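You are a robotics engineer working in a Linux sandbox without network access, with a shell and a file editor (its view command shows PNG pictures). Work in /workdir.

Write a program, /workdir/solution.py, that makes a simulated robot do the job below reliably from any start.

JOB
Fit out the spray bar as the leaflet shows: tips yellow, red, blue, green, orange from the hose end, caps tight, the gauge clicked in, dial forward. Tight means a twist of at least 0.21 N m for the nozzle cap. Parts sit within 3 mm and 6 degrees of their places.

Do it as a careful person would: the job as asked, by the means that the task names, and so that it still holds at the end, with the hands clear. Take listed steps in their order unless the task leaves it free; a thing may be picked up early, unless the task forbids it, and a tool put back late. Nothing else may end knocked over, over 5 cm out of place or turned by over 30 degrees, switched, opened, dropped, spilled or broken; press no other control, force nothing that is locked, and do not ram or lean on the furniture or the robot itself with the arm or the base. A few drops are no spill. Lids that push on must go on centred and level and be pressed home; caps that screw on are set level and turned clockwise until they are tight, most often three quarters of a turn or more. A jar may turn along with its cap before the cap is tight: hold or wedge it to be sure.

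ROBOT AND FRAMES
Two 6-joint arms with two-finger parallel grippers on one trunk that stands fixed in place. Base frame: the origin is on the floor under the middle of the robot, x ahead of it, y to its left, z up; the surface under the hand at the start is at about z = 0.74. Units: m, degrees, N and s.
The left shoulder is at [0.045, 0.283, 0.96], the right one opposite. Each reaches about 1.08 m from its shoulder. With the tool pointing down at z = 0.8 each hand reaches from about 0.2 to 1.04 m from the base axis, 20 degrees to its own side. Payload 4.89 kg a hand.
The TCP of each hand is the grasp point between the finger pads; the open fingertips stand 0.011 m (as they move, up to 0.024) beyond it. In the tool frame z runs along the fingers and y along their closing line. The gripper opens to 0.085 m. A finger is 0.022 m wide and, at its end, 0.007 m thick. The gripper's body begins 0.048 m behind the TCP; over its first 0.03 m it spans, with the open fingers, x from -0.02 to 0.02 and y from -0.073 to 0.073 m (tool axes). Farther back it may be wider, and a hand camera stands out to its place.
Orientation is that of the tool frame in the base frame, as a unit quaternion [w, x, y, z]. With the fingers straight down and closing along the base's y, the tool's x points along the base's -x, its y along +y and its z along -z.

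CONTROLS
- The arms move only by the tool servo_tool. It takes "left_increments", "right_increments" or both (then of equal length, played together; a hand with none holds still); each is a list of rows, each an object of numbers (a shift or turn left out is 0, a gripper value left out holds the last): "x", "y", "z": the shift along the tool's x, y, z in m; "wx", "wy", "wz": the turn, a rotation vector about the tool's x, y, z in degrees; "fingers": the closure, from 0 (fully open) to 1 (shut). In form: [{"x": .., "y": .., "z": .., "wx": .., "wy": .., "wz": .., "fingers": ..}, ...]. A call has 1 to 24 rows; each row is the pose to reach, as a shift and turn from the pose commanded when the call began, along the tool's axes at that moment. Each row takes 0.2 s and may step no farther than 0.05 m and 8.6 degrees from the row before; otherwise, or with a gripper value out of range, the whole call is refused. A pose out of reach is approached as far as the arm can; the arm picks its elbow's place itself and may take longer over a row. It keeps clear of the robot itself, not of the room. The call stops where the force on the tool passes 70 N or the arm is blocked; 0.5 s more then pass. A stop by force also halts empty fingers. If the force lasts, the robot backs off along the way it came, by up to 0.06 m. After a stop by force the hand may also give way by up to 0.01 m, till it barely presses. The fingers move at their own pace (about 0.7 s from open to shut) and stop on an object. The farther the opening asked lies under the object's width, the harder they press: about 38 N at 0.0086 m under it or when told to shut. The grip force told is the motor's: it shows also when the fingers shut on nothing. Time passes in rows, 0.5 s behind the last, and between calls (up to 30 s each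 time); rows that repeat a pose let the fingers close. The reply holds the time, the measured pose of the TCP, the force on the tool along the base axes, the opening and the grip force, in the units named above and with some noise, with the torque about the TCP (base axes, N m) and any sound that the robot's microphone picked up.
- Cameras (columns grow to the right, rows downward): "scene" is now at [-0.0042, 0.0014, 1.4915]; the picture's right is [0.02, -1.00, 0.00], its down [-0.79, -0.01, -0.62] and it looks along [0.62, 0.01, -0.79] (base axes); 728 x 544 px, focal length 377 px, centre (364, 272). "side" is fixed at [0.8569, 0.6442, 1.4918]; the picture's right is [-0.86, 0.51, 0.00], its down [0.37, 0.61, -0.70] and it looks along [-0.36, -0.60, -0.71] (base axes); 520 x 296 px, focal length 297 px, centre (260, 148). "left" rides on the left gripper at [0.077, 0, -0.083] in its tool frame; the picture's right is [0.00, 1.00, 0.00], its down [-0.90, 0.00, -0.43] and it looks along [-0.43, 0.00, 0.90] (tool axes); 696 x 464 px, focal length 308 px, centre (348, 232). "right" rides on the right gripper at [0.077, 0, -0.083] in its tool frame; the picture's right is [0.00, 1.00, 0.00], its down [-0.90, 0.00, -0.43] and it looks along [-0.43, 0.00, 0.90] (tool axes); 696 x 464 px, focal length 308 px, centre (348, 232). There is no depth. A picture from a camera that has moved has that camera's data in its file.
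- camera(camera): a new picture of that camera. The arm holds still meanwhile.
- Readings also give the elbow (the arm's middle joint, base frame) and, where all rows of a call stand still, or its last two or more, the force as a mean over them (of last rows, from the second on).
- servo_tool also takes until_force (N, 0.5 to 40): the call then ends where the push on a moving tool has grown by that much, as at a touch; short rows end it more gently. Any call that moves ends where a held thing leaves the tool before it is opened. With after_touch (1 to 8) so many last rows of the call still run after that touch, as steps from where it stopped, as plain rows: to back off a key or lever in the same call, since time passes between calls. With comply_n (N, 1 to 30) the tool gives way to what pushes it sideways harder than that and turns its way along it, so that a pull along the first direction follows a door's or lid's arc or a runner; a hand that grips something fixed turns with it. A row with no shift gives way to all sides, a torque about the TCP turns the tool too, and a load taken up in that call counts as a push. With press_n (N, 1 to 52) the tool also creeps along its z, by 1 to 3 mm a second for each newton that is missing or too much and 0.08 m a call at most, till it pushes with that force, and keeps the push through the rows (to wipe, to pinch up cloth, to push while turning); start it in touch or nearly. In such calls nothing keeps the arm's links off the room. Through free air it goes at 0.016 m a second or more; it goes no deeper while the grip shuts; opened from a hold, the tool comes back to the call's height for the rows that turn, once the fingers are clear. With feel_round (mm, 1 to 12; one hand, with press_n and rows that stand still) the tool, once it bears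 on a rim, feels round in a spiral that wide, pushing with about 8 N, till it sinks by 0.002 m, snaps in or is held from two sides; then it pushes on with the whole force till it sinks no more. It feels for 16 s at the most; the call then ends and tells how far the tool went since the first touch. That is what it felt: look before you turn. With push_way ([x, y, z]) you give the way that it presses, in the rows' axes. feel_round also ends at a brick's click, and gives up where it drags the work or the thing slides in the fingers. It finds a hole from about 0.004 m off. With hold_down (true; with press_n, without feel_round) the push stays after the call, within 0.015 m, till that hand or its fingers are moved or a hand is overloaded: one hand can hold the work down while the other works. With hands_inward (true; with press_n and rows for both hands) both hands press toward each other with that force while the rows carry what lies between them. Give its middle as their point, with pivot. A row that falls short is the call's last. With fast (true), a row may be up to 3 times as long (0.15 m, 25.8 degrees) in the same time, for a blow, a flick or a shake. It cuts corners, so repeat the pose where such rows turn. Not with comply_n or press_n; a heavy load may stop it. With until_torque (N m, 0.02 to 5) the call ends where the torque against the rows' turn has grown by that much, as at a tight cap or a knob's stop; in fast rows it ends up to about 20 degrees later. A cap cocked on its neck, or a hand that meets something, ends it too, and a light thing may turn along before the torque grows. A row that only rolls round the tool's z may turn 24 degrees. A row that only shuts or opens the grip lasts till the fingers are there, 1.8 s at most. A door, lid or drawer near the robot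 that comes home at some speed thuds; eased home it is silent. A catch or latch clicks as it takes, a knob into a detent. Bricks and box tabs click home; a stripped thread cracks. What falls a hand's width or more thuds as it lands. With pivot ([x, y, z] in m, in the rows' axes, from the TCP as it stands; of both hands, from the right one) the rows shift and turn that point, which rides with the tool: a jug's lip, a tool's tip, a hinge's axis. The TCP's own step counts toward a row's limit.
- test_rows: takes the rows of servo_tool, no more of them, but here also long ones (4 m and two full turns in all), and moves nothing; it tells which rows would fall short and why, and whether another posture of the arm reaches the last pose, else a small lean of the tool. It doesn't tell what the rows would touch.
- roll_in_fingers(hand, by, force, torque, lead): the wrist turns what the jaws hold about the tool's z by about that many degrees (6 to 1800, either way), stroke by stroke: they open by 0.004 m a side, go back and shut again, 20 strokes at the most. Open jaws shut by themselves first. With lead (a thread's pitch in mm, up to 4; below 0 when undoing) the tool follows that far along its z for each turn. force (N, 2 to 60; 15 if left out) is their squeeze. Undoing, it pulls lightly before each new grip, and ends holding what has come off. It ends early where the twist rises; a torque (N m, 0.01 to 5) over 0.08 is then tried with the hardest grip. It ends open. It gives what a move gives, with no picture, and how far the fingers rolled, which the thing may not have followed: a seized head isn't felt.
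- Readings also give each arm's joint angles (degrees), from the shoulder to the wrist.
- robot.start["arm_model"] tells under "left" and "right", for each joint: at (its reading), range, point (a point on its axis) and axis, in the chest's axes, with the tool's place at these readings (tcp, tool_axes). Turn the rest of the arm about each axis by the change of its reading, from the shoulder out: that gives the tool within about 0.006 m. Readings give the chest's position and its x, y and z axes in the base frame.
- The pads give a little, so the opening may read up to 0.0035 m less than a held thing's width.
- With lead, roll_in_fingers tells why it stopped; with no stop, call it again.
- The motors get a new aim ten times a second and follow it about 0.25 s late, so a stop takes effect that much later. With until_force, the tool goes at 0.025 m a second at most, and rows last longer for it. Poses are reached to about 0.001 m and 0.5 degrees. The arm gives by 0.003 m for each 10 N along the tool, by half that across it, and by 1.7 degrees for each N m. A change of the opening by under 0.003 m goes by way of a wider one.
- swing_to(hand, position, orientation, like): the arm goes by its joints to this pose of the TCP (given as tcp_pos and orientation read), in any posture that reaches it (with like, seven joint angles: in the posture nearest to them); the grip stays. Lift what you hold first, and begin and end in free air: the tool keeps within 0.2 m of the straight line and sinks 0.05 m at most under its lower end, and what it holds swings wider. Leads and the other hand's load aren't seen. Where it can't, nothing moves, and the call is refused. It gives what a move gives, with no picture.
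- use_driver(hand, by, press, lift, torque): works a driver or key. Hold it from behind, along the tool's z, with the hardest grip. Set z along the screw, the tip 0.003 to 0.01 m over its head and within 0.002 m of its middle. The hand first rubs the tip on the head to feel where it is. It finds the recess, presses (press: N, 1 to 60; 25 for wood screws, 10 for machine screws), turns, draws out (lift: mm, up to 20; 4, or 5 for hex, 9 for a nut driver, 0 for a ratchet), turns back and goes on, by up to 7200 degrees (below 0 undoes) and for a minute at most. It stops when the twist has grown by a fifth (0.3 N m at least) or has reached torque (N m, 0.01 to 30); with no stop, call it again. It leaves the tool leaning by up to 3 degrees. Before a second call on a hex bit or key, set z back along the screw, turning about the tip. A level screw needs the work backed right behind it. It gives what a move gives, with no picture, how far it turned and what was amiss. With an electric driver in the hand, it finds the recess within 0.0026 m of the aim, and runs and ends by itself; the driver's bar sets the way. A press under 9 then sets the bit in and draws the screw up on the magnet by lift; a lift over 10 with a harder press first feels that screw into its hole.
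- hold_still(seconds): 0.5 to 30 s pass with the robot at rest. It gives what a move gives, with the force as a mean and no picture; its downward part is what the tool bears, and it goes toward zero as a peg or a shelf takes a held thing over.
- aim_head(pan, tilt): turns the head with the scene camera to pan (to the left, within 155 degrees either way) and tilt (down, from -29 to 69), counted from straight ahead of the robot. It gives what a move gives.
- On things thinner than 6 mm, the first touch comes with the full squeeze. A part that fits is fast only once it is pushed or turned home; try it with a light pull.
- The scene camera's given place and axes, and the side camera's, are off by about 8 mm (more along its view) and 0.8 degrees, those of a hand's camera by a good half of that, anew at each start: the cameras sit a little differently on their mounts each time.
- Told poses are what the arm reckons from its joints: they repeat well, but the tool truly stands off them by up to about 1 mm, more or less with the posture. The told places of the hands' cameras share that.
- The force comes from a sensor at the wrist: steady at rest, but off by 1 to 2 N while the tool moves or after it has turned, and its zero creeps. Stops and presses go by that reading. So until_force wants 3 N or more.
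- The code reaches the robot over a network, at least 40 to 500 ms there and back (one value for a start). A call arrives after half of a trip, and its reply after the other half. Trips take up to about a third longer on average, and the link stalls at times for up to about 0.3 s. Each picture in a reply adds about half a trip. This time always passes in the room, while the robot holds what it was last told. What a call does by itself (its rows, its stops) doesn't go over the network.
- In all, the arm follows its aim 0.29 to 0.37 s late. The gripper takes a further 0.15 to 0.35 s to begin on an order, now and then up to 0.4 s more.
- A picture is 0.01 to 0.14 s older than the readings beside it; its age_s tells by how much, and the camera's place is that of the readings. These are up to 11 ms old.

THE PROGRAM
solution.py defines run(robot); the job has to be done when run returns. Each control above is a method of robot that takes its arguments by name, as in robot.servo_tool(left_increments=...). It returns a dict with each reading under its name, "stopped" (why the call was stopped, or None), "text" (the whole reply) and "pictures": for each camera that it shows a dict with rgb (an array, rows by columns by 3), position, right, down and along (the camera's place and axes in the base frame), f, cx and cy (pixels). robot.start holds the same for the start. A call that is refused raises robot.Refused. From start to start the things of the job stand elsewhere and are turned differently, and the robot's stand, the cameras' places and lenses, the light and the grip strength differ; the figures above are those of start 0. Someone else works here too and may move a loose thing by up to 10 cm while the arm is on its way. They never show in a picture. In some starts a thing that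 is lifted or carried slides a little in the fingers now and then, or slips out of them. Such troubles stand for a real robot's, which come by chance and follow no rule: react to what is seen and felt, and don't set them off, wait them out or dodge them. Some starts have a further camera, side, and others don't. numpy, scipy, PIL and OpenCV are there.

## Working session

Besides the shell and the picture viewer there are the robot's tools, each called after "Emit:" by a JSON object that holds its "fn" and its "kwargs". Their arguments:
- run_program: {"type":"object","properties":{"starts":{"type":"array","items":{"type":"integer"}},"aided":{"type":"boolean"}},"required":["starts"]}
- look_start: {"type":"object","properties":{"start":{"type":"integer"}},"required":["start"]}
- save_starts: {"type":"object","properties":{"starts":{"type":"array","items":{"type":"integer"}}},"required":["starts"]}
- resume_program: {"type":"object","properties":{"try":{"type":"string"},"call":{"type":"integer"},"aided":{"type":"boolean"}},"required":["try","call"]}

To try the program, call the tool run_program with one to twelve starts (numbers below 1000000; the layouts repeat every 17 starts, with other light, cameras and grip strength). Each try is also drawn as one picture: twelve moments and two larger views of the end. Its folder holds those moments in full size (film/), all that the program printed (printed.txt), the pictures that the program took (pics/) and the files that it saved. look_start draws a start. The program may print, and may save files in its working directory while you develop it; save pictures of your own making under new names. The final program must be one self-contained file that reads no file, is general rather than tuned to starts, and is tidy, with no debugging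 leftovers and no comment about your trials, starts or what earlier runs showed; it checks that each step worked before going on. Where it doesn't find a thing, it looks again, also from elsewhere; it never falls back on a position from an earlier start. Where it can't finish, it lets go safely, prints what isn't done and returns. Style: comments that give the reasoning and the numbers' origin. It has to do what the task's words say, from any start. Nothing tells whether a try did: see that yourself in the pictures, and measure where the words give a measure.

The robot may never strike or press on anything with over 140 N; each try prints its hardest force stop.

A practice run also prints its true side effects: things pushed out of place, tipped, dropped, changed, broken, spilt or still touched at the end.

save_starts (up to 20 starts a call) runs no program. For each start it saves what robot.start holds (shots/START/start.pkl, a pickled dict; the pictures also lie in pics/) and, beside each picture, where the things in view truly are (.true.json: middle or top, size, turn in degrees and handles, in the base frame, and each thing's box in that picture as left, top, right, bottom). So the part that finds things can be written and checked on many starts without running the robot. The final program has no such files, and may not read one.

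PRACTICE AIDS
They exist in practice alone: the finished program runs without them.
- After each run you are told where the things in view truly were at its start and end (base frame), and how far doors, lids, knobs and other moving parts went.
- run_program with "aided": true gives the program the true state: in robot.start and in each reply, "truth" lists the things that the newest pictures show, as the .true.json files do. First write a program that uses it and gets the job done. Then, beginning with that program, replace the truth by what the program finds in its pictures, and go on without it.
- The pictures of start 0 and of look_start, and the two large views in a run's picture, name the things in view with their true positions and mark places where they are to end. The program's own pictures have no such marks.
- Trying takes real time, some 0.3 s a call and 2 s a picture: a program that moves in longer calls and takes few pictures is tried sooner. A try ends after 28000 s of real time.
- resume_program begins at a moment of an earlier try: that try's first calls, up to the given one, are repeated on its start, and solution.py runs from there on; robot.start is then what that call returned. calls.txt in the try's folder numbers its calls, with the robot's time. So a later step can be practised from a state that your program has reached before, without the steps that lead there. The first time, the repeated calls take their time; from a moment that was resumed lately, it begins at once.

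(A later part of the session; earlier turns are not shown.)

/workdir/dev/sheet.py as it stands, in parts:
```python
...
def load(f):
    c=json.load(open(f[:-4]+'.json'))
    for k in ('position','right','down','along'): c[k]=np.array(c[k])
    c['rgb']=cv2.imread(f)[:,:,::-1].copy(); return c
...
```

```bash
cd /workdir; cat src/15_kit.py src/20_view.py
```

```text
# ----------------------------------------------------------------------------------------- the kit

class Drum:
    """A cylinder of a part, sizes in mm; one without length is a hole or a mark on a face.

    The shades tell how strongly it shows the part's colours where it faces sideways and where it faces up.
    """

    def __init__(self, radius, first, second, shades=(), axis=UP, through=(0, 0, 0), mirror=False):
        self.length, self.mirror = (second - first) * MM, mirror
        self.radius, self.axis, self.flat = radius * MM, np.array(axis, float), first == second
        self.ends = (np.array(through) + np.outer([first, second], self.axis)) * MM
        self.shades = np.array(shades, float)
        self.spokes = heading(np.arange(0, 360, 15.0 if radius < 8 else 9.0)) @ turn(turn_between(UP, self.axis)).T
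        self.rims = self.ends[:, None] + self.radius * self.spokes

    def contains(self, points, radially, axially):
        """Whether points lie inside it once it is grown by these margins."""
        along = (points - self.ends[0]) @ self.axis
        return ((along > -axially) & (along < self.length + axially)
                & (np.sum((points - self.ends[0]) ** 2, -1) - along ** 2 < (self.radius + radially) ** 2))

    def shade(self, upward):
        return np.atleast_1d((1 - upward) * self.shades[0] + upward * self.shades[1]).tolist()


class Kind:
    """What is known of a kind of part. Its frame has the origin under its foot and z up its axis."""

    def __init__(self, name, drums, colours, rests, count=1):
        self.name, self.drums, self.colours, self.count = name, drums, colours, count
        self.hull = np.concatenate([drum.rims.reshape(-1, 3) for drum in drums])
        self.height = self.hull[:, 2].max()
        self.middle = self.height / 2 * UP
        self.reach = np.linalg.norm(self.hull - self.middle, axis=1).max()
        self.round = all(abs(drum.axis[2]) == 1 for drum in drums)
        self.rests = [turn(rest) for rest in rests]  # the ways it can lie still, upright first

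    def resting(self, R, spot):
        """Its pose when it lies turned by R with its middle over a spot of the ground."""
        return Pose(spot - R @ self.middle * [1, 1, 0] - (self.hull @ R[2]).min() * UP, R)

    def squared(self, pose):
        """A round part's pose, spun about its axis so that its y is level."""
        axis = pose.R[:, 2]
        return Pose(pose.p, turn(bearing(axis) * UP) @ turn([0, angle_between(axis, UP), 0])) if self.round else pose

    def attitudes(self, step):
        """Each of its rests, turned about the vertical in steps wherever that makes a difference."""
        return [turn([0, 0, yaw]) @ R for R in self.rests
                for yaw in ([0] if self.round and abs(R[2, 2]) > 0.99 else range(0, 360, step))]


def tilts(*angles):
    return [(0, angle, 0) for angle in angles]


WHITE, MESH, HOLE, GLOSS, BRASS = (0.45, 1), (0, 0.35), (0, 0), ((1, 0), (0.75, 0)), ((0, 1), (0, 1))
STRAINER = Kind("strainer", [Drum(4, 0, 0, WHITE, -UP), Drum(5.4, 0.8, 4.3, WHITE), Drum(5.3, 4.3, 22, MESH),
                             Drum(5.5, 22, 26, WHITE), Drum(9, 26, 28, WHITE), Drum(3.5, 28, 28, HOLE)],
                ["white"], tilts(0, 82, 180), count=5)
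TIPS = [Kind(colour + " tip", [Drum(2.75, 0, 4, GLOSS), Drum(9, 4, 6.5, GLOSS), Drum(5.9, 6.5, 21, GLOSS),
                               Drum(3.3, 22, 22, ((0, 0.45), (0, 0.9)))], [colour, "white"], tilts(0, 31, 102, 180))
        for colour in ("yellow", "red", "blue", "green", "orange")]
CAP = Kind("cap", [Drum(15.1, 0, 17.2, (0.7, 0.5)), Drum(6.3, 17.5, 17.5, (0.9, 0.9)), Drum(11, 0, 0, (0.9, 0.8), -UP)],
           ["black"], tilts(0, 90, 180), count=5)
# The gauge's dial faces its -y. Its steel case is bright only where it mirrors the roof.
CASE = dict(axis=(0, -1, 0), through=(0, 0, 47))
GAUGE = Kind("gauge", [Drum(4.5, 0, 13.5, BRASS), Drum(7.8, 13.5, 22.5, BRASS),
                       Drum(25, -10.5, 11, ((0.9, 0), (0.9, 0)), mirror=True, **CASE),
                       Drum(22, 11, 11, ((0.7, 0), (1, 0)), **CASE)],
             ["steel", "brass"], [(0, 0, 0), (-90, 0, 0), (90, 0, 0)] + tilts(64, -64))
# The white sockets on the wooden holders are modelled so that they aren't taken for strainers.
SOCKETS = [Kind("socket", [Drum(radius, 0, top, (0.3, 1)), Drum(bore, top, top, HOLE)], ["white"], tilts(0), count)
           for radius, bore, top, count in ((9.5, 6.2, 9.5, 5), (9.5, 3.75, 8, 5), (11, 5.5, 15, 1))]
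KINDS = [STRAINER, *TIPS, CAP, GAUGE]


class Thing:
    """A part as it was last seen, and how well it matched (0 to 1)."""

    def __init__(self, kind, pose, match=1.0):
        self.kind, self.pose, self.match = kind, pose, match

    @property
    def middle(self):
        return self.pose.out(self.kind.middle)


ALONG_BAR = dict(axis=(1, 0, 0), through=(0, 0, 30))
PLATE = box([-165, 235], [-32, 32], [0, 5])
BAR_SOLIDS = ([box([x - 13, x + 13], [-14, 14], [15, 45]) for x in BORES[:, 0] / MM]  # tees
              + [box([x - 7, x + 7], [-15, 15], [5, 44]) for x in (-97, 168)]  # brackets
              + [drum.rims.reshape(-1, 3) for drum in (
                  Drum(10, -165, 235, **ALONG_BAR), Drum(13, 235, 245, **ALONG_BAR),  # pipe, plug
                  Drum(13, -175, -165, **ALONG_BAR), Drum(8, -200, -175, **ALONG_BAR),  # hose end
                  *[Drum(11.4, 45, z, through=(x, 0, 0)) for x, _, z in BORES / MM],  # necks, coupler
                  *[Drum(4, 5, 7.5, through=(x, y, 0)) for x in (-156, 226) for y in (-24, 24)])])  # screws
# An A3 card that leans back by 30 degrees; its frame has the origin under the middle of its lower edge.
LEAFLET_SLOPE = np.array([0, 0.5, 0.866])
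LEAFLET = np.r_[box([-212, 212], [-2, 155], [0, 6]), box([-212, 212], [147, 155], [264])]
# ---------------------------------------------------------------------------------------- pictures

def mount_pose(mount):
    """A camera's true frame in its told one, from a shift in mm and a turn in degrees."""
    return Pose(mount[:3] * MM, turn(mount[3:]))


# Middle hue, half the hue's spread, and the saturations at which a colour begins to count and counts fully.
HUES = {"yellow": (53, 11, 0.35, 0.65), "red": (2, 10, 0.2, 0.5), "blue": (217, 16, 0.35, 0.6),
        "green": (139, 14, 0.31, 0.5), "orange": (25, 8, 0.42, 0.62), "brass": (52, 16, 0.35, 0.5)}


def colour_maps(rgb, names):
    """How much each pixel looks like each of the named colours, from 0 to 1, as channels."""
    hue, sat, val = cv2.split(cv2.cvtColor(rgb, cv2.COLOR_RGB2HSV))
    maps = []
    for name in names:
        if name in HUES:
            middle, spread, pale, full = HUES[name]
            maps.append(ramp(np.abs(wrap(hue - middle)), spread + 5, spread) * ramp(sat, pale, full)
                        * ramp(val, 0.06, 0.12))
        elif name == "black":
            maps.append(ramp(val, 0.42, 0.05) * ramp(val * sat, 0.085, 0.05))
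        elif name == "wood":
            maps.append(ramp(np.abs(hue - 40), 25, 18) * ramp(np.abs(sat - 0.33), 0.2, 0.14) * ramp(val, 0.2, 0.27))
        else:  # the table's weakest channel is 0.36
            maps.append(ramp(val * (1 - sat), *{"white": (0.39, 0.72), "steel": (0.38, 0.53)}[name]))
    return np.dstack(maps)


class View:
    """A picture with its camera's pose, its colours scaled so that the table always looks the same."""

    def __init__(self, picture, mount=np.zeros(6), width=None):
        self.told = Pose(picture["position"], np.column_stack([picture[k] for k in ("right", "down", "along")]))
        self.pose = self.told @ mount_pose(mount)
        self.tool, self.width = self.told @ CAMERA.inverse(), width
        self.f = picture["f"]
        self.centre = np.array([picture["cx"], picture["cy"]]) - 0.5  # pixel centres are whole numbers
        rgb = np.asarray(picture["rgb"], np.float32) / 255
        hue, sat, val = cv2.split(cv2.cvtColor(cv2.blur(rgb, (5, 5)), cv2.COLOR_RGB2HSV))
        table = (hue > 90) & (hue < 190) & (sat > 0.08) & (sat < 0.45) & (val > 0.15)
        if table.mean() > 0.02:
            rgb = rgb * (TABLE_COLOUR / np.median(rgb[table], axis=0))
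        self.rgb = rgb
        self.grey = rgb.mean(axis=2)
        self.tones = np.log(rgb + 0.12)  # edges are about as strong in these in the shade as in the light
        self.grain = np.median(np.linalg.norm(self.tones[::4, 2::4] - self.tones[::4, :-2:4], axis=2))
        self.open = np.ones_like(self.grey)  # 0 where the hand is in the way
        if width is not None:
            for solid in finger_solids(width) + [PALM]:
                self.blot(self.open, self.tool.out(solid), 2)

    def blot(self, mask, points, border):
        """Clear the outline of some points, and a border of so many pixels, from a mask."""
        points = points[self.pose.into(points)[:, 2] > 0.01]
        if len(points) > 2:
            outline = cv2.convexHull(np.round(self.project(points)).astype(np.int32))
            cv2.fillConvexPoly(mask, outline, 0)
            cv2.polylines(mask, [outline], True, 0, 2 * border)

    def project(self, points, pose=None):
        q = (pose or self.pose).into(points)
        return self.centre + self.f * q[..., :2] / np.maximum(q[..., 2:], 1e-3)

    def ray(self, pixels):
        n = (np.asarray(pixels, float) - self.centre) / self.f
        return unit(np.concatenate([n, np.ones_like(n[..., :1])], -1) @ self.pose.R.T)

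    def at_height(self, pixels, z):
        d = self.ray(pixels)
        return self.pose.p + d * (z - self.pose.p[2]) / np.minimum(d[..., 2:], -1e-3)

    def pixel_size(self, point):
        return self.pose.into(point)[2] / self.f

    def sample(self, image, points, smooth=cv2.INTER_LINEAR):
        """The image's values where a two-dimensional array of points appears."""
        return cv2.remap(image, self.project(points).astype(np.float32), None, smooth)

    def shows(self, point, margin=12):
        u, v = self.project(point)
        return margin < u < 696 - margin and margin < v < (400 if abs(u - 348) < 80 else 265)


def find_circle(view, image, centre, radius, search):
    """A level circle outside which the image is higher than inside.

    Returns its centre at the given height, its radius and the contrast of its weaker stretches.
    """
    px = view.pixel_size(centre)
    out = heading(np.arange(0, 360, 9.0))
    steps = np.arange(-search, search + px / 2, 0.7 * px)
    tried = centre + np.stack(np.meshgrid(steps, steps, [0]), -1).reshape(-1, 1, 3)
    rise = (view.sample(image, tried + out * (radius + 1.3 * px))
            - view.sample(image, tried + out * (radius - 1.3 * px)))
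    # Leaving out the strongest stretches keeps a single bright edge from passing for a circle.
    contrast = np.sort(rise, axis=1)[:, :28].mean(axis=1)
    centre = tried[contrast.argmax(), 0]
    across = np.linspace(-2.5, 2.5, 21)
    between = (across[1:] + across[:-1]) / 2
    design = np.c_[out[:, :2], np.ones(len(out))]
    for _ in range(3):
        profile = view.sample(image, centre + out[:, None] * (radius + across * px)[:, None], cv2.INTER_CUBIC)
        slope = np.maximum(np.diff(profile, axis=1), 0) ** 2 * np.exp(-between ** 2 / 8) + 1e-12
        edge = (slope * between).sum(axis=1) / slope.sum(axis=1)
        weight = np.ones(len(out))
        for _ in range(4):
            fit = np.linalg.lstsq(design * weight[:, None], edge * weight, rcond=None)[0]
            weight = 1 / np.hypot(1, (edge - design @ fit) / 0.4)
        centre = centre + np.array([fit[0], fit[1], 0]) * px
        radius += fit[2] * px
    return centre, radius, float(contrast.max())
```

```bash
cd /workdir; cat src/22_bar.py src/25_parts.py
```

```text
# ------------------------------------------------------------ finding the bar, calibrating cameras

def find_bar_roughly(view):
    """The bar's frame to about 2 cm, from its two brass ends and the black necks between them."""
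    hue, sat, val = cv2.split(cv2.cvtColor(view.rgb, cv2.COLOR_RGB2HSV))
    brass = (hue > 33) & (hue < 62) & (sat > 0.5) & (val > 0.2)
    _, _, stats, middles = cv2.connectedComponentsWithStats(brass.astype(np.uint8))
    ends = view.at_height(middles[1:][stats[1:, cv2.CC_STAT_AREA] >= 5], TABLE_Z + 0.032)
    ends = ends[(ends[:, 0] > 0.3) & (ends[:, 0] < 1.05) & (np.abs(ends[:, 1]) < 0.8)]
    brass = cv2.GaussianBlur(brass.astype(np.float32), (0, 0), 1)
    black = cv2.GaussianBlur(ramp(val, 0.33, 0.21), (0, 0), 1)
    evidence = [(black, NECK_X, 0.03), (black, NECK_X, 0.072), (-black, NECK_X, 0.11),
                (-black, [-0.152, -0.032, 0.032, 0.097], 0.035),
                (brass, [-0.188, -0.172, 0.24], 0.03), (brass, [COUPLER_X], 0.06)]
    shifts = np.arange(-0.021, 0.022, 0.003)
    best, bar = 2.2, None  # a perfect match scores 4
    for hose, far_end in itertools.permutations(ends, 2):
        if abs(np.linalg.norm(far_end - hose) - 0.395) > 0.04:
            continue
        middle = hose + 0.46 * (far_end - hose)
        grid = np.stack(np.meshgrid(middle[0] + shifts, middle[1] + shifts, [TABLE_Z],
                                    bearing(far_end - hose) + np.arange(-5, 5.1, 0.5)), -1).reshape(-1, 1, 4)
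        score = sum(view.sample(image, grid[..., :3] + heading(grid[..., 3]) * np.array(xs)[:, None] + z * UP).mean(1)
                    for image, xs, z in evidence)
        if score.max() > best:
            best, found = score.max(), grid[score.argmax(), 0]
            bar = level_pose(found[:3], found[3])
    return bar


def find_bores(view, bar, search, yaw_search):
    """Where the bores of the necks and the coupler appear in a view, as (number, pixel) pairs."""
    bores = bar.out(BORES)
    seen = [i for i, p in enumerate(bores) if view.shows(p) and angle_between(view.pose.p - p, UP) < 48]
    necks = [i for i in seen if i < len(NECK_X)]
    if len(necks) < 2:
        return []
    # The bores are the blackest spots of the bar, so the row of them is matched as a whole first.
    darkness = -cv2.GaussianBlur(np.log(view.grey + 0.03), (0, 0), 3 * MM / view.pixel_size(bores[necks[0]]))
    shifts = np.arange(-search, search + MM, 1.5 * MM)
    grid = np.stack(np.meshgrid(shifts, shifts, [0], np.arange(-yaw_search, yaw_search + 0.1, 0.5)), -1)
    grid = grid.reshape(-1, 1, 4)
    arms = BORES[:, :1] - NECK_X[necks].mean()
    rows = bores + grid[..., :3] + np.radians(grid[..., 3:]) * arms * bar.R[:, 1]
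    row = rows[view.sample(darkness, rows[:, necks]).sum(axis=1).argmax()]
    found = []
    for i in seen:
        centre, radius, contrast = find_circle(view, view.grey, row[i], BORE_RADIUS, 3.5 * MM)
        if contrast > 0.04 and abs(radius - BORE_RADIUS) < 0.6 * MM:
            found.append((i, view.project(centre)))
    return found


def find_pad_edges(views):
    """Points on the open pads' end edges (tool frame), where they appear, and the edges' normals there."""
    view = views[0]
    # The fingers stay put in the picture while the background changes, so the median shows them cleanly.
    image = np.median([v.grey for v in views], axis=0).astype(np.float32)
    half, end = view.width / 2, fingertip(view.width)
    points, outward = [], []
    for side in (-1, 1):
        points += [[x, side * half, end] for x in np.linspace(-7, 7, 8) * MM]
        points += [[-11 * MM, side * half, end - z] for z in np.linspace(6, 34, 8) * MM]
        outward += [[0, -side * MM, 0]] * 16
    points = np.array(points)
    pixels = view.project(view.tool.out(points))
    along = unit(np.repeat(pixels[7::8] - pixels[::8], 8, axis=0))
    normals = along[:, ::-1] * [1, -1]
    normals *= np.sign(((view.project(view.tool.out(points + outward)) - pixels) * normals).sum(1, keepdims=True))
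    steps = np.arange(-7, 7.1, 0.25)
    profile = cv2.remap(image, (pixels[:, None] + normals[:, None] * steps[:, None]).astype(np.float32),
                        None, cv2.INTER_CUBIC)
    slope = np.maximum(np.gradient(profile, axis=1), 0) ** 4 + 1e-15
    return points, pixels + normals * ((slope * steps).sum(1) / slope.sum(1))[:, None], normals


def calibrate(views, bar):
    """Fit a hand camera's mount and the bar's frame together to views of the bar from several sides.

    Returns both and the median error in pixels, or None if too few bores were seen.
    """
    def errors(x, sightings, pads):
        mount, bores = mount_pose(x[:6]), level_pose(x[6:9] * MM, x[9]).out(BORES)
        bores[:, 2] += BORES[:, 0] * np.radians(x[10]) - 0.3 * MM  # the dark edge lies down the chamfer
        out = [view.project(bores[i], view.told @ mount) - pixel for view, i, pixel in sightings]
        if pads:
            points, pixels, normals = pads
            seen = views[0].project(views[0].tool.out(points), views[0].told @ mount)
            out.append(0.7 * ((seen - pixels) * normals).sum(axis=1))
        return np.concatenate(out + [x[:3] * 0.03, x[3:6] * 0.3, x[10:] * 2])

    x = np.r_[np.zeros(6), bar.p / MM, bearing(bar.R[:, 0]), 0]
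    for search, yaw_search, with_pads in ((27 * MM, 5, False), (6 * MM, 1, False), (2 * MM, 0, True)):
        sightings = [(view, i, pixel) for view in views for i, pixel in find_bores(view, bar, search, yaw_search)]
        if len(sightings) < 2 * len(views):
            return None
        pads = find_pad_edges(views) if with_pads else None
        for scale in (5, 0.5):
            x = least_squares(errors, x, loss="cauchy", f_scale=scale, args=(sightings, pads)).x
        bar = level_pose(x[6:9] * MM, x[9])
        for view in views:
            view.pose = view.told @ mount_pose(x[:6])
    return x[:6], bar, float(np.median(np.abs(errors(x, sightings, None))))
# ---------------------------------------------------------------------------- finding loose parts

class Patch:
    """A square cut out of a view round a point and brought to a given size of pixel."""

    def __init__(self, view, point, pixel, size):
        self.view, self.size, self.zoom = view, size, view.pixel_size(point) / pixel
        self.origin = (size - 1) / 2 - self.zoom * view.project(point)

    def cut(self, image):
        return cv2.warpAffine(image, np.c_[np.eye(2) * self.zoom, self.origin], (self.size, self.size))

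    def project(self, points):
        return self.view.project(points) * self.zoom + self.origin

    def draw(self, kind, pose):
        """The part as its colour maps should show it, drawn three times too large for smooth edges."""
        image = np.zeros((3 * self.size, 3 * self.size, len(kind.colours)), np.float32)
        eye = pose.into(self.view.pose.p)
        for drum in sorted(kind.drums, key=lambda d: -np.sum((d.ends.mean(0) - eye) ** 2)):
            rims = np.round((3 * self.project(pose.out(drum.rims)) + 1) * 16).astype(np.int32)
            rise = abs(drum.axis @ pose.R[2])
            if not drum.flat:
                lit = rims
                if drum.mirror:
                    cv2.fillConvexPoly(image, cv2.convexHull(rims.reshape(-1, 2)), 0, shift=4)
                    lit = rims[:, mirrors_roof(drum.spokes, eye - drum.ends[0], pose.R[2])]
                if lit.size:
                    cv2.fillConvexPoly(image, cv2.convexHull(lit.reshape(-1, 2)), drum.shade(0.7 - 0.7 * rise), shift=4)
            for end, normal in enumerate((-drum.axis, drum.axis)):
                if (eye - drum.ends[end]) @ normal > 0 and (end or not drum.flat):
                    lit = not drum.mirror or mirrors_roof(normal, eye - drum.ends[end], pose.R[2])
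                    cv2.fillConvexPoly(image, rims[end], drum.shade(rise) if lit else 0, shift=4)
        return cv2.resize(image, (self.size,) * 2, interpolation=cv2.INTER_AREA).reshape(self.size, self.size, -1)


def mirrors_roof(normals, to_eye, up):
    facing = normals @ unit(to_eye)
    return (facing > 0) & (2 * facing * (normals @ up) - unit(to_eye) @ up > 0.05)


def detail(image):
    """An image less its blurred self, so that even expanses of a colour count for nothing."""
    return (cv2.GaussianBlur(image, (0, 0), 0.8) - 0.85 * cv2.GaussianBlur(image, (0, 0), 3.5)).reshape(image.shape)


def match_poses(sights, kind, poses, shifts):
    """The pose, moved by one of the shifts, whose drawings explain the colours in all sights best.

    A sight is a view with a mask of its usable pixels. Returns the thing and how much it explains.
    """
    pixel, size = kind.reach / 15, 44
    middle = np.mean([pose.out(kind.middle) for pose in poses], axis=0)
    cuts = []
    for view, usable in sights:
        patch = Patch(view, middle, pixel, size)
        moves = np.round(patch.project(middle + shifts) - (size - 1) / 2).astype(int)
        border = np.abs(moves).max()
        wide = Patch(view, middle, pixel, size + 2 * border)
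        usable = wide.cut(usable)[..., None]
        seen = detail(colour_maps(wide.cut(view.rgb), kind.colours) * usable) * usable
        cuts.append((patch, seen, usable, tuple((moves + border).T[::-1])))
    best = (-np.inf,)
    for pose in poses:
        drawn = [detail(patch.draw(kind, pose)) for patch, *_ in cuts]
        shared = sum(cv2.matchTemplate(seen, d, cv2.TM_CCORR)[at] for d, (_, seen, _, at) in zip(drawn, cuts))
        shown = sum(cv2.matchTemplate(usable, (d * d).sum(2), cv2.TM_CCORR)[at]
                    for d, (_, _, usable, at) in zip(drawn, cuts))
        # A pose that is mostly hidden must not win by the little that shows.
        explained = shared / np.sqrt(np.maximum(shown, 0.35 * sum(np.sum(d * d) for d in drawn)) + 1e-6)
        i = explained.argmax()
        if explained[i] > best[0]:
            best = explained[i], pose, i, drawn
    explained, pose, i, drawn = best
    there = 1e-6
    for d, (_, seen, _, (rows, columns)) in zip(drawn, cuts):
        near = np.abs(d).sum(2) > 0.04
        there += np.sum(seen[rows[i]:, columns[i]:][:size, :size][near] ** 2) + 0.04 * np.sum(d * d)
    return Thing(kind, pose.shifted(shifts[i]), explained / np.sqrt(there)), explained * pixel


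def outline(view, kind, pose):
    """The points on a part's edges that a view shows (part frame), and the edges' normals in the picture."""
    eye, points, tangents = pose.into(view.pose.p), [], []
    for drum in kind.drums:
        for rim in drum.rims[int(drum.flat):]:
            points.append(rim)
            tangents.append(np.cross(drum.axis, drum.spokes))
        across = np.cross(drum.axis, eye - drum.ends[0])
        count = int(drum.length / 1.5 / MM)
        if count > 1 and np.linalg.norm(across) > 1.5 * drum.radius:
            sine = drum.radius / np.linalg.norm(across)
            for side in (-1, 1):
                spoke = side * np.sqrt(1 - sine ** 2) * unit(across) + sine * np.cross(unit(across), drum.axis)
                points.append(np.linspace(*drum.ends, count + 2)[1:-1] + drum.radius * spoke)
                tangents.append(np.tile(drum.axis, (count, 1)))
    points, tangents = np.concatenate(points), np.concatenate(tangents)
    shown = view.sample(view.open, pose.out(points)[None])[0] > 0.99
    rays = points[:, None] + unit(eye - points)[:, None] * np.geomspace(0.5, 45, 20)[:, None] * MM
    for drum in kind.drums:
        shown &= ~drum.contains(rays, -0.1 * MM, -0.1 * MM).any(axis=1)
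    points, tangents = points[shown], tangents[shown]
    along = view.project(pose.out(points + 0.1 * MM * tangents)) - view.project(pose.out(points))
    return points, unit(along + 1e-9)[:, ::-1] * [1, -1]


def find_edges(view, pixels, normals, search):
    """How far along each normal the nearest strong change of colour lies, and how sure that is (0 to 1)."""
    steps = np.arange(-search - 1.5, search + 1.51, 0.25)
    profile = cv2.remap(view.tones, (pixels[:, None] + normals[:, None] * steps[:, None]).astype(np.float32),
                        None, cv2.INTER_CUBIC)
    slope, steps = np.linalg.norm(profile[:, 6:] - profile[:, :-6], axis=2), steps[3:-3]
    peak = (slope[:, 1:-1] >= slope[:, 2:]) & (slope[:, 1:-1] >= slope[:, :-2])
    slope, steps = slope[:, 1:-1] * peak, steps[1:-1]
    best = (slope * np.exp(-0.7 * (steps / search) ** 2)).argmax(axis=1)
    return steps[best], ramp(slope[np.arange(len(best)), best] - 1.5 * view.grain, 0.02, 0.16)


def edge_scores(view, kind, pose, shifts):
    """For each shift of a part, how well its edges then lie on changes of colour in a view (0 to 1)."""
    points, normals = outline(view, kind, pose)
    if not len(points):
        return np.zeros(len(shifts))
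    pixels = view.project(pose.out(points) + shifts[:, None])
    sides = [cv2.remap(view.tones, (pixels + side * normals).astype(np.float32), None, cv2.INTER_LINEAR)
             for side in (-1, 1)]
    return np.tanh(np.linalg.norm(sides[0] - sides[1], axis=2) / 0.4).sum(axis=1) / (len(points) + 10)


def fit_edges(views, kind, pose, doubt, axes=np.eye(3)):
    """Refine a pose till the part's edges lie on those in the views; also returns the share that does.

    The doubt tells how far the pose may be off, in mm along the given axes and in degrees about them.
    """
    middle, doubt = pose.out(kind.middle), np.array(doubt, float)

    def moved(x):
        R = turn(axes @ x[3:]) @ pose.R
        return Pose(middle + axes @ x[:3] * MM - R @ kind.middle, R)

    x = np.zeros(6)
    for search in (3, 3, 2, 2, 1.5, 1.5):
        slopes, gaps, sure = [np.zeros((0, 6))], [[]], [[]]
        for view in views:
            points, normals = outline(view, kind, moved(x))
            if len(points):
                pixels = view.project(moved(x).out(points))
                gap, weight = find_edges(view, pixels, normals, search)
                slopes.append(np.transpose([((view.project(moved(x + step).out(points)) - pixels) * normals).sum(1)
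                                            for step in np.eye(6)]))
                gaps.append(gap)
                sure.append(weight)
        slopes, gaps, sure = map(np.concatenate, (slopes, gaps, sure))
        # Neighbouring points err together, so each counts as a measure with an error of 2 pixels.
        weight = sure / (1 + (3 * gaps / search) ** 2) / 2 ** 2
        x += np.linalg.solve(slopes.T * weight @ slopes + np.diag(doubt ** -2),
                             slopes.T @ (weight * gaps) - x / doubt ** 2)
    return moved(x), float(np.sum(sure * (np.abs(gaps) < 1.1)) / (len(gaps) + 10))


LEAST_MATCH = 0.5  # parts match by 0.6 or more, gleams and shadows by 0.5 or less
SUPPORTS = np.array([0, 5, 12, 17.5]) * MM  # the table, the bar's plate, a holder, a cap
SCAN_STEP = 3 * MM
SCAN_HEIGHTS = np.array([8, 13, 20, 28, 38, 62]) * MM
SCAN_COLOURS = ["wood"] + [kind.colours[0] for kind in KINDS]


def scan(sights, ground):
    """How strongly the sights agree on each colour at several heights over a grid of ground points.

    Also returns how many of the sights see each of those places.
    """
    total = np.zeros((len(SCAN_HEIGHTS), *ground.shape[:2], len(SCAN_COLOURS) + 1), np.float32)
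    for view, usable in sights:
        usable = cv2.pyrDown(usable)[..., None]
        maps = cv2.GaussianBlur(np.dstack([colour_maps(cv2.pyrDown(view.rgb), SCAN_COLOURS) * usable, usable]),
                                (0, 0), 1.8)
        maps[..., :-1] = np.sqrt(maps[..., :-1] * maps[..., -1:])  # the root favours agreement over strength
        for level, height in zip(total, SCAN_HEIGHTS):
            level += cv2.remap(maps, (view.project(ground + height * UP) / 2).astype(np.float32), None,
                               cv2.INTER_LINEAR)
    return total[..., :-1] / np.maximum(total[..., -1:], 2), total[..., -1]


def best_sights(sights, point, count=4):
    """A few of the sights that show a point from near by and from different sides."""
    def worth(view):
        apart = min([angle_between(view.pose.p - point, other.pose.p - point) for other, _ in chosen] + [25])
        return (apart + 10) * unit(view.pose.p - point)[2] / np.linalg.norm(view.pose.p - point)

    around = point + heading(np.arange(0, 360, 45.0))[None] * 8 * MM
    left, chosen = [sight for sight in sights if sight[0].sample(sight[1], around).mean() > 0.55], []
    while left and len(chosen) < count:
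        chosen.append(left.pop(int(np.argmax([worth(view) for view, _ in left]))))
    return chosen


def match_resting(sights, kind, spot):
    """The best match of a part that lies still near a spot, on the table or on something low."""
    aside = np.linspace(-0.93, 0.93, 29) * kind.reach
    raised = np.arange(10, 15, 2) if kind in SOCKETS else np.arange(0, 13 if kind is GAUGE else 23, 2)
    return match_poses(sights, kind, [kind.resting(R, spot) for R in kind.attitudes(15)],
                       grid(aside, aside, raised * MM).reshape(-1, 3))


def identify(sights, kind, spot, on_wood):
    """The thing near a spot that shows a kind's colour, judged half by its colours and half by its edges."""
    thing, explained = match_resting(sights, kind, spot)
    if kind is STRAINER and on_wood:
        socket, rival = max((match_resting(sights, socket, spot) for socket in SOCKETS), key=lambda m: m[1])
        thing = socket if rival > 0.85 * explained else thing
    views = [view for view, _ in sights]
    pose, share = fit_edges(views, thing.kind, thing.pose, (3, 3, 3, 4, 4, 15))
    if kind is GAUGE:  # on so large a part, half a step of the attitudes is beyond one fit's grasp
        pose, share = fit_edges(views, kind, pose, (3, 3, 3, 3, 3, 15))
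    # A part that is all but in one of its rests is truly in it, and so with the height that it rests on.
    pose = thing.kind.squared(pose)
    rest = min(thing.kind.rests, key=lambda R: angle_between(R[2], pose.R[2]))
    if angle_between(rest[2], pose.R[2]) < 5.5:
        raised = pose.out(thing.kind.hull)[:, 2].min() - spot[2]
        support = SUPPORTS[np.abs(SUPPORTS - raised).argmin()]
        known = raised < 0 or abs(raised - support) < 2.5 * MM
        under = np.r_[pose.out(thing.kind.middle)[:2], spot[2] + (support if known else raised)]
        pose = thing.kind.resting(pose.R @ turn(turn_between(rest[2], pose.R[2])), under)
        pose = thing.kind.squared(fit_edges(views, thing.kind, pose, (3, 3, 0.1 if known else 3, 0.1, 0.1, 15))[0])
    return Thing(thing.kind, pose, (thing.match + share) / 2)


def find_things(sights, ground, strength, wood):
    """All parts and sockets that the sights show; each one found is blotted out of their masks."""
    things = []
    for kind in [GAUGE, *TIPS, CAP, STRAINER]:
        volume = strength[..., SCAN_COLOURS.index(kind.colours[0])][:None if kind is GAUGE else -1]
        if kind is GAUGE:
            volume = np.array([cv2.GaussianBlur(level, (0, 0), 2.5) for level in volume])
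        flat = volume.max(axis=0)
        # What runs on along the bar for longer than any part, as its plate does, is taken away.
        flat = cv2.morphologyEx(flat, cv2.MORPH_TOPHAT, np.ones((int(3.5 * kind.reach / SCAN_STEP) | 1, 1)))
        span = int(0.4 * kind.reach / SCAN_STEP) * 2 + 1
        peaks = np.argwhere((flat > 0.2) & (flat == cv2.dilate(flat, np.ones((span, span)))))
        for i, j in sorted(peaks, key=lambda peak: -flat[tuple(peak)])[:45 if kind is STRAINER else 2 * kind.count + 2]:
            for _ in range(2):  # the first match may be a neighbour that touches this part
                near = best_sights(sights, ground[i, j] + SCAN_HEIGHTS[volume[:, i, j].argmax()] * UP)
                thing = identify(near, kind, ground[i, j], wood[i, j]) if len(near) > 1 else None
                if thing is None or thing.match < LEAST_MATCH:
                    break
                things.append(thing)
                for view, usable in sights:
                    for drum in thing.kind.drums:
                        view.blot(usable, thing.pose.out(drum.rims.reshape(-1, 3)), 1)
    return things
```

```bash
cd /workdir; cat src/30_world.py src/40_arm.py; cat dev/t_survey.py; cat dev/t_phys.py
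```

```text
# ------------------------------------------------------------------------------ what is on the table

def find_leaflet(views, guess, search):
    """The leaflet's frame, from where paper borders on the table along its lower edge and its sides."""
    edge = [[x, 0, 0] for x in np.linspace(-0.19, 0.19, 10)]
    inward = [LEAFLET_SLOPE] * 10
    for side, up in itertools.product((-1, 1), np.linspace(0.03, 0.2, 5)):
        edge.append([0.21 * side, 0, 0] + up * LEAFLET_SLOPE)
        inward.append([-side, 0, 0])
    edge, inward = np.array(edge) + 5 * MM * UP, np.array(inward)
    papers = [cv2.blur(colour_maps(view.rgb, ["steel"]), (3, 3)) for view in views]

    def scores(poses, band):
        inner, outer = (np.concatenate([(pose.out(edge + side * band * inward) + shifts[:, None])
                                        for pose, shifts in poses]) for side in (1, -1))
        return sum((view.sample(paper, inner) - view.sample(paper, outer))
                   * view.sample(view.open, inner) * view.sample(view.open, outer)
                   for view, paper in zip(views, papers)).sum(axis=1)

    found = guess
    for reach, step, yaws in ((search, 16 * MM, range(-20, 21, 4)), (15 * MM, 5 * MM, range(-3, 4)),
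                              (6 * MM, 2 * MM, (-1, -0.5, 0, 0.5, 1))):
        shifts = grid(np.arange(-reach, reach + MM, step), np.arange(-reach, reach + MM, step), [0]).reshape(-1, 3)
        poses = [(found @ level_pose([0, 0, 0], yaw), shifts) for yaw in yaws]
        moved = np.linalg.norm(found.p + shifts - guess.p, axis=1)
        best = (scores(poses, step) - np.tile(5 * moved, len(poses))).argmax()
        found = poses[best // len(shifts)][0].shifted(shifts[best % len(shifts)])
    old, new = scores([(guess, np.zeros((1, 3))), (found, np.zeros((1, 3)))], 6 * MM)
    return found if new > old + 40 * (search < 0.2) * 0.1 else guess


class Table:
    """The bar, the leaflet, the wooden holders and the loose parts, as they were last seen."""

    def __init__(self, bar):
        self.bar, self.leaflet, self.things, self.fitted = bar, bar @ Pose([0, 0.2, 0]), [], {}
        self.ground = bar.out(grid(np.arange(-0.59, 0.69, SCAN_STEP), np.arange(-0.375, 0.375, SCAN_STEP), [0])[:, :, 0])
        self.wood = np.zeros(self.ground.shape[:2], np.uint8)

    def fixed_solids(self):
        return ([self.bar.out(solid) for solid in BAR_SOLIDS]
                + [thing.pose.out(thing.kind.hull) for thing in self.fitted.values()])

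    def holds(self, points, margin=0.005):
        x, y, _ = self.bar.into(points).T
        return (np.abs(x - 0.05) < 0.65 - margin) & (np.abs(y) < 0.39 - margin)

    def holders(self):
        """Where the ground is covered by wood, sockets included."""
        return cv2.morphologyEx(self.wood, cv2.MORPH_CLOSE, cv2.getStructuringElement(cv2.MORPH_ELLIPSE, (11, 11)))

    def sights(self, views):
        sights = [(view, view.open.copy()) for view in views]
        for view, usable in sights:
            for solid in self.fixed_solids() + [self.leaflet.out(LEAFLET)]:
                view.blot(usable, solid, 2)
        return sights

    def update(self, views, centre=None, radius=np.inf):
        """Replace what is known round a centre, or everywhere, by what the views show of it."""
        def inside(points):
            return np.linalg.norm((points - (self.bar.p if centre is None else centre))[..., :2], axis=-1) < radius

        self.leaflet = find_leaflet(views, self.leaflet, 0.3 if centre is None else 0.11)
        rows, columns = np.nonzero(inside(self.ground))
        if not len(rows):
            return
        window = np.s_[max(rows.min() - 8, 0):rows.max() + 9, max(columns.min() - 8, 0):columns.max() + 9]
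        ground, sights = self.ground[window], self.sights(views)
        strength, witnesses = scan(sights, ground)
        seen = inside(ground) & (witnesses[1] > 1.8)
        self.wood[window][seen] = cv2.morphologyEx((strength[1, ..., 0] > 0.6).astype(np.uint8), cv2.MORPH_OPEN,
                                                   np.ones((3, 3)))[seen]
        found = [thing for thing in find_things(sights, ground, strength, self.holders()[window])
                 if inside(thing.middle) and self.holds(thing.middle)]
        self.things = [thing for thing in self.things if not inside(thing.middle)] + found
# -------------------------------------------------------------------------------------------- arms

class Arm:
    """One arm: its readings, its kinematics and its plain moves."""

    def __init__(self, robot, side):
        self.robot, self.side = robot, side
        self.sign = 1 if side == "left" else -1
        start = robot.start
        self.shoulder = np.array(start["chest position"]) + start["arm_model"][side]["point"][0]
        self.mount = np.zeros(6)
        self.read(start)

    def read(self, reply):
        w, x, y, z = reply[self.side + "_orientation"]
        self.pose = Pose(reply[self.side + "_tcp_pos"], Rotation.from_quat([x, y, z, w]).as_matrix())
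        self.width = reply[self.side + "_width"]
        self.grip_force = reply[self.side + "_grip_force"]
        self.force = np.array(reply[self.side + "_contact_force"])
        self.moment = np.array(reply[self.side + "_moment"])
        return reply

    def azimuth(self, wrist):
        """The bearing of the arm's plane; the wrist stands 0.127 m to the inner side of it."""
        reach = (wrist - self.shoulder)[:2]
        return bearing(reach) + self.sign * np.degrees(np.arcsin(min(1, 0.127 / np.linalg.norm(reach))))

    def line(self, start, goal, step=0.045, turn_step=8.0):
        """Poses from start to goal; the hand turns the way that keeps its last joint off its stops."""
        ends = []
        for pose in (start, goal):
            yaw, lean = yaw_and_lean(pose.R)
            azimuth = self.azimuth(pose.out([0, 0, -0.242]))
            ends.append(np.r_[pose.p, azimuth + wrap(yaw - azimuth), lean])
        change = ends[1] - ends[0]
        count = max(1, int(np.ceil(max(np.linalg.norm(change[:3]) / step,
                                       (abs(change[3]) + np.linalg.norm(change[4:])) / turn_step))))
        return [Pose(x[:3], tool_axes(x[3], x[4:])) for x in np.linspace(*ends, count + 1)[1:]]

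    def rows(self, poses):
        steps = [self.pose.inverse() @ pose for pose in poses]
        return [dict(zip(("x", "y", "z", "wx", "wy", "wz"), map(float, np.r_[s.p, turn_vector(s.R)]))) for s in steps]

    def servo(self, rows, **options):
        return self.read(self.robot.servo_tool(**{self.side + "_increments": rows}, **options))

    def go(self, goal, step=0.045, width=None, **options):
        """Move along a straight line; returns the last reply."""
        for _ in range(8):
            poses = self.line(self.pose, goal, step)
            rows = self.rows(poses[:22])  # 22 rows turn less than half a turn, as a rotation vector must
            if width is not None:
                rows[0]["fingers"] = closure(width)
            reply = self.servo(rows, **options)
            if reply["stopped"] or len(rows) == len(poses):
                break
        return reply

    def grip(self, width):
        return self.servo([{"fingers": closure(width)}])

    def look(self):
        reply = self.robot.camera(camera=self.side)
        return View(reply["pictures"][self.side], self.mount, self.width)


def closure(width):
    return float(np.clip(1 - width / FULL_OPENING, 0, 1))

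import pickle
np.set_printoptions(suppress=True,linewidth=200)
def camera_pose(target, distance, R):
    return Pose(target - R @ (CAMERA.R[:, 2] * distance + CAMERA_AT), R)

def run(robot):
    arms = [Arm(robot, "left"), Arm(robot, "right")]
    log = {'truth': robot.start.get('truth')}
    def park(a): a.go(Pose([0.45, 0.58 * a.sign, 1.1], TOOL_DOWN))
    for a in arms: park(a)
    pic = robot.camera(camera="scene")
    bar0 = find_bar_roughly(View(pic["pictures"]["scene"]))
    for a in arms:
        target = bar0.out([0.04 - 0.06 * a.sign, 0, NECK_TOP])
        views = []; rel = []
        for yaw, lean, dist in ((0, 0, 0.24), (80, 0, 0.22), (0, 20, 0.22), (-90, 25, 0.24), (-90, 0, 0.22), (-160, 0, 0.24)):
            R = tool_axes(yaw * a.sign, [-lean * a.sign, 0, 0])
            g = camera_pose(target, dist, R); a.go(g)
            if np.linalg.norm(a.pose.p - g.p) > 0.004: print('short', yaw, a.pose.p - g.p)
            views.append(a.look()); rel.append((a.pose.inverse() @ views[-1].told).p * 1000)
        
        a.mount, bar, e = calibrate(views, bar0)
        for u in (0.04 - 0.11 * a.sign, 0.04 - 0.33 * a.sign):
            for v in (0.09, -0.03, -0.16, -0.29)[::1 if abs(u - 0.04) < 0.2 else -1]:
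                g = Pose(bar.out([u, v, 0.33]) - TOOL_DOWN @ CAMERA_AT, TOOL_DOWN); d = (g.p - a.shoulder) * [1, 1, 0]; g.p -= unit(d) * max(0, np.linalg.norm(d) - 0.86); a.go(g)
                if np.linalg.norm(a.pose.p - g.p) > 0.004: print('short', u, v, a.pose.p - g.p)
                views.append(a.look())
        for t in log['truth']:
            if (t['tilt'] or 'gauge' in t['name']) and (t['centre'][1] > 0) == (a.sign > 0):
                c = np.array(t['centre']); c[2] = 0.87
                a.go(Pose(c + [0, 0, 0.05], TOOL_DOWN))
                for yaw, off in ((-90 * a.sign, 1), (-90 * a.sign, 0), (0, 0)):
                    R = tool_axes(yaw); a.go(Pose(c - R[:, 0] * 0.077 * off, R)); a.look()
        log[a.side] = dict(mount=a.mount, bar=(bar.p, bar.R))
        park(a)
    pickle.dump(log, open('log.pkl', 'wb'))
import pickle
np.set_printoptions(suppress=True,linewidth=200,precision=4)
def camera_pose(target, distance, R):
    return Pose(target - R @ (CAMERA.R[:, 2] * distance + CAMERA_AT), R)

def settle(a, g, **o):
    r = a.go(g, **o)
    for _ in range(3):
        if r['stopped'] or np.abs(a.pose.p - g.p).max() < 0.0006: break
        r = a.go(g, **o)
    return r

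def run(robot):
    arms = [Arm(robot, "left"), Arm(robot, "right")]
    truth = robot.start.get('truth')
    def park(a): a.go(Pose([0.45, 0.58 * a.sign, 1.1], TOOL_DOWN))
    for a in arms: park(a)
    pic = robot.camera(camera="scene")
    bar0 = find_bar_roughly(View(pic["pictures"]["scene"]))
    for a in arms:
        target = bar0.out([0.04 - 0.06 * a.sign, 0, NECK_TOP])
        views = []; rel = []
        for yaw, lean, dist in ((0, 0, 0.24), (80, 0, 0.22), (0, 20, 0.22), (-90, 25, 0.24), (-90, 0, 0.22), (-160, 0, 0.24)):
            R = tool_axes(yaw * a.sign, [-lean * a.sign, 0, 0])
            g = camera_pose(target, dist, R); a.go(g)
            views.append(a.look()); rel.append(views[-1].tool.p - a.pose.p)
        a.mount, a.bar, e = calibrate(views, bar0)
        a.bias = np.mean(rel, 0); print(a.side, a.bar.p, a.bias, np.std(rel, 0))
        park(a)
    pickle.dump({a.side: dict(mount=a.mount, bar=(a.bar.p, a.bar.R), bias=a.bias) for a in arms}, open('log.pkl', 'wb'))
    cur = [None]
    def carry(t, u, seat, height, depth, width, opening, yaw=None, pyaw=0):
        c = np.array(t['centre']); a = arms[0] if c[1] > 0 else arms[1]
        if cur[0] not in (None, a): park(cur[0])
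        cur[0] = a
        top = t['foot_top_z'][1]
        z = top - depth + fingertip(width)
        if yaw is None: yaw = 0
        R = tool_axes(yaw)
        a.go(Pose([c[0], c[1], 0.92], R), width=opening)
        a.go(Pose([c[0], c[1], z + 0.03], R)); a.look()
        r = settle(a, Pose([c[0], c[1], z], R), until_force=6)
        a.grip(0); print(t['name'], 'grip', a.side, a.width, a.grip_force, a.force, a.pose.p - [c[0], c[1], z], r['stopped'])
        below = a.pose.p[2] - t['foot_top_z'][0]
        a.go(Pose([c[0], c[1], 0.95], R)); a.look()
        p = a.bar.out([u, 0, 0]) - a.bias; R = tool_axes(pyaw)
        a.go(Pose([p[0], p[1], 0.95], R))
        settle(a, Pose([p[0], p[1], height + below + 0.004], R)); a.look()
        r = a.go(Pose([p[0], p[1], seat + below], R), until_force=5)
        print('  down', r['stopped'], 'foot', a.pose.p[2] - below, a.pose.p[:2] - p[:2], a.force, a.width)
        return a
    def away(a, w):
        a.grip(w); a.go(a.pose.shifted([0, 0, 0.03])); a.look(); a.go(a.pose.shifted([0, 0, 0.08]))
    of = lambda n: sorted([t for t in truth if n in t['name']], key=lambda t: -t['centre'][1])
    for t, u in zip(of('strainer'), NECK_X):
        a = carry(t, u, 0.821 - 0.028 + 0.007, 0.821, 0.006, 0.018, 0.03); away(a, 0.03)
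    for n, u in zip(('yellow', 'red', 'blue', 'green', 'orange'), NECK_X):
        a = carry(of(n)[0], u, 0.816, 0.823, 0.012, 0.0115, 0.026); away(a, 0.026)
    for i, (t, u) in enumerate(zip(of('cap'), NECK_X)):
        a = carry(t, u, 0.805, 0.842, 0.014, 0.031, 0.046)
        for k in range(2):
            r = a.read(robot.roll_in_fingers(hand=a.side, by=720, force=15, torque=[0.3, 0.25, 0.35, 0.3, 0.4][i], lead=1.5))
            print(r['text'][:900] if i == 0 else (r['stopped'], a.pose.p, r['text'][-400:]))
            break
        away(a, 0.046)
    t = of('gauge')[0]
    y = wrap(t['yaw'])   # dial normal = yaw-90; tool y along dial normal when tool yaw = yaw-180
    a = carry(t, COUPLER_X, 0.785, 0.806, 0.035, 0.022, 0.04, yaw=y, pyaw=-90)
    r = a.servo([{}] * 10, press_n=30); print(r['text'])
    r = a.go(a.pose.shifted([0, 0, 0.004]), until_force=5); print(r['text'])
    away(a, 0.04); park(a)
```

```bash
cd /workdir; cat dev/off.py dev/ed.py; sed -n 1,60p dev/det.py; cat dev/t_flip.py; cat dev/lay.py; python3 -c "
import pickle
s=pickle.load(open('shots/0/start.pkl','rb'))
print(s.keys()); print(s['arm_model']['left'])
"; ls shots
```

```text
import sys; sys.path.insert(0,'/workdir/dev'); sys.path.insert(0,'/workdir')
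import glob,pickle,json
from sheet import load,sheet
exec('\n'.join(open(f).read() for f in sorted(glob.glob('/workdir/src/*.py'))))
np.set_printoptions(suppress=True,linewidth=200)
def show(v,gam=0.7): return (255*np.clip(v.rgb[:,:,::-1],0,1)**gam).astype(np.uint8).copy()
def zoomv(v,P,r,size=300,gam=0.7,lines=(),img=None):
    c=v.project(P); k=size/2/(r/v.pixel_size(P)); M=np.array([[-k,0,size/2+k*c[0]],[0,-k,size/2+k*c[1]]])
    im=cv2.warpAffine(show(v,gam) if img is None else img,M,(size,size),flags=cv2.INTER_CUBIC)
    for L in lines:
        q=v.project(np.array(L))@M[:,:2].T+M[:,2]; cv2.polylines(im,[np.round(q*16).astype(np.int32)],True,(255,0,255),1,cv2.LINE_AA,4)
    return im
def dataset(d):
    log=pickle.load(open(d+'/log.pkl','rb')); sv=[];cl=[];ca=[]
    for side in ('left','right'):
        vs=[View(load(f),log[side]['mount'],width=0.0852) for f in sorted(glob.glob(f'{d}/pics/*{side}.png'))[1:]]
        for v in vs: v.side=side
        ca+=vs[:6]; sv+=vs[6:14]; cl+=vs[14:]
    return log,Pose(*log['left']['bar']),ca,sv,cl
DS=['runs/006_start0']+sorted(d[:-8] for d in glob.glob('runs/008_*/log.pkl'))
def ed(f,*pairs):
    f='/workdir/'+f; s=open(f).read()
    for a,b in zip(pairs[::2],pairs[1::2]):
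        assert s.count(a)==1,(f,s.count(a),a)
        s=s.replace(a,b)
    open(f,'w').write(s)
def between(f,a,b,new):
    f='/workdir/'+f; s=open(f).read(); i=s.index(a); j=s.index(b,i) if b else len(s)
    open(f,'w').write(s[:i]+new+s[j:])
exec(open('/workdir/dev/off.py').read())
import time
def kind_of(t): return [k for k in KINDS if all(w in t['name'] for w in k.name.split())][0]
def drawn(v,th,r=None,size=150):
    r=r or th.kind.reach*1.7; im=zoomv(v,th.middle,r,size); P=th.middle
    c=v.project(P); k=size/2/(r/v.pixel_size(P))
    pts,_=outline(v,th.kind,th.pose)
    for q in (c-v.project(th.pose.out(pts)))*k+size/2: cv2.circle(im,tuple(np.round(q*16).astype(int)),8,(255,0,255),-1,cv2.LINE_AA,4)
    return im
def report(T,truth):
    used=set(); rows=[]
    for t in truth:
        if 'holder' in t['name'] or 'leaflet' in t['name']: continue
        k=kind_of(t); c=np.array(t['centre']); c_=[x for x in T.things if x.kind is k and np.linalg.norm(x.middle-c)<0.015]
        if not c_: rows.append(f"\n MISSING {k.name}{c}T{t['tilt']}\n"); continue
        x=min(c_,key=lambda x:np.linalg.norm(x.middle-c)); used.add(id(x)); tilt=angle_between(x.pose.R[:,2],UP); e=np.linalg.norm(x.middle-c)*1000
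        s=f"{k.name[:3]} {x.match:.2f}/{e:.0f}"
        if t['tilt']: s+=f"T{t['tilt']}"
        if abs(tilt-t['tilt'])>10: s+=f" WRONGTILT{tilt:.0f}"
        if k is GAUGE and not t['tilt']: s+=f" dy{wrap(bearing(x.pose.R[:,0])-t['yaw']):.0f}"
        rows.append(s)
    print(' '.join(sorted(rows)))
    print('   extra:',[(x.kind.name,round(float(x.match),2),np.round(T.bar.into(x.middle)*1000).astype(int).tolist()) for x in T.things if id(x) not in used and x.kind not in SOCKETS],'sockets',sorted(round(float(x.match),2) for x in T.things if x.kind in SOCKETS))
if __name__=='__main__':
  for d in [DS[int(i)] for i in sys.argv[1:]] or DS:
    log,bar,ca,sv,cl=dataset(d); t0=time.time()
    T=Table(bar); T.update(ca+sv)
    print(d,round(time.time()-t0,1),'leaflet',np.round(bar.into(T.leaflet.p),3),round(bearing(T.leaflet.R[:,0]),1))
    report(T,log['truth'])
np.set_printoptions(suppress=True,linewidth=200,precision=4)
def run(robot):
    arms = [Arm(robot, "left"), Arm(robot, "right")]
    def park(a): a.go(Pose([0.45, 0.58 * a.sign, 1.1], TOOL_DOWN))
    for a in arms: park(a)
    def swing(a, g, like):
        x,y,z,w = Rotation.from_matrix(g.R).as_quat()
        try:
            r = a.read(robot.swing_to(hand=a.side, position=[float(v) for v in g.p], orientation=[float(v) for v in (w,x,y,z)], like=like))
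            print('swing', r['time'], r['stopped'], a.pose.p-g.p, r[a.side+'_joint angles'], r[a.side+'_elbow']); return True
        except robot.Refused as e: print('refused', e)
    for a in arms:
        r=a.go(Pose([0.55, 0.3*a.sign, 1.05], tool_axes(60))); print(r['time'],r[a.side+'_joint angles'])
        R = tool_axes(180, [0,-90,0])
        if swing(a, Pose([0.68, 0.3*a.sign, 1.08], R), [0,0,0,110,30,-90,0]):
            for p,yaw in (((0.615,0.05,0.95),0),((0.615,0.05,0.87),0),((0.615,0.18,0.86),20),((0.615,-0.07,0.86),-20)):
                g=Pose(p,turn([0,0,yaw])@R); s=a.pose; n=10
                rv=turn_vector(s.R.T@g.R)
                r=a.servo(a.rows([Pose(s.p+(g.p-s.p)*k/n, s.R@turn(rv*k/n)) for k in range(1,n+1)]))
                print(p,yaw,r['stopped'],a.pose.p-g.p,r[a.side+'_joint angles'],a.force); a.look()
            robot.camera(camera='side')
            a.servo(a.rows([a.pose.shifted([0,0,0.04*k]) for k in range(1,6)]))
            swing(a, Pose([0.55, 0.1*a.sign, 1.05], tool_axes(0)), [0,0,0,110,110,90,0])
        park(a)
import json,glob,pickle,numpy as np,cv2
for s in range(17):
    T={}
    for f in glob.glob(f'shots/{s}/pics/*.true.json'):
        for t in json.load(open(f))['things']:
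            T[(t['name'],tuple(t['centre']))]=t
    d=pickle.load(open(f'shots/{s}/start.pkl','rb'))
    print('--',s,len(T),list(d['pictures']),d['chest position'],d['left_tcp_pos'],d['right_tcp_pos'],d['head pan, tilt'],[(p['f'],p['rgb'].shape[:2]) for p in d['pictures'].values()][:3])
    o=[]
    for k,t in sorted(T.items()):
        n=t['name'].replace('nozzle ','').replace('pressure ','')[:3]
        o.append(f"{n}({t['centre'][0]:.2f},{t['centre'][1]:.2f}"+(f",{t['centre'][2]},y{t['yaw']:.0f}" if n=='gau' else '')+(f",T{t['tilt']}" if t['tilt'] else '')+")")
    print(' '.join(o))
    print({(t['name'][-3:],tuple(t['size'])) for t in T.values()})
dict_keys(['stopped', 'text', 'time', 'left_tcp_pos', 'left_orientation', 'left_contact_force', 'left_moment', 'left_width', 'left_grip_force', 'left_joint angles', 'left_elbow', 'right_tcp_pos', 'right_orientation', 'right_contact_force', 'right_moment', 'right_width', 'right_grip_force', 'right_joint angles', 'right_elbow', 'chest position', 'chest axes', 'head pan, tilt', 'pictures', 'arm_model'])
{'at': [6.14, 8.05, 0.0, 98.95, 107.0, 89.92, 6.18], 'range': [[-170.0, 170.0], [-95.0, 112.0], [0.0, 0.0], [2.0, 164.0], [-66.0, 273.0], [-170.0, 170.0], [-175.0, 175.0]], 'point': [[0.06, 0.42, 0.0], [0.0452, 0.2828, 0.0], [0.0452, 0.2828, 0.0], [0.1184, 0.4067, 0.4208], [0.4912, 0.3666, 0.3062], [0.4776, 0.2403, 0.3062], [0.577, 0.2295, 0.2062]], 'axis': [[0.0, 0.0, -1.0], [0.1069, 0.9943, 0.0], [0.0, 0.0, 0.0], [0.1069, 0.9943, 0.0], [-0.1069, -0.9943, 0.0], [0.9943, -0.1069, 0.0], [0.0001, 0.0014, 1.0]], 'slides': [False, False, False, False, False, False, False], 'tcp': [0.577, 0.2293, 0.0642], 'tool_axes': [[-1.0, -0.0007, 0.0001], [-0.0007, 1.0, -0.0014], [-0.0001, -0.0014, -1.0]]}
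0
1
10
11
12
13
14
15
16
2
3
4
5
6
7
8
9
```

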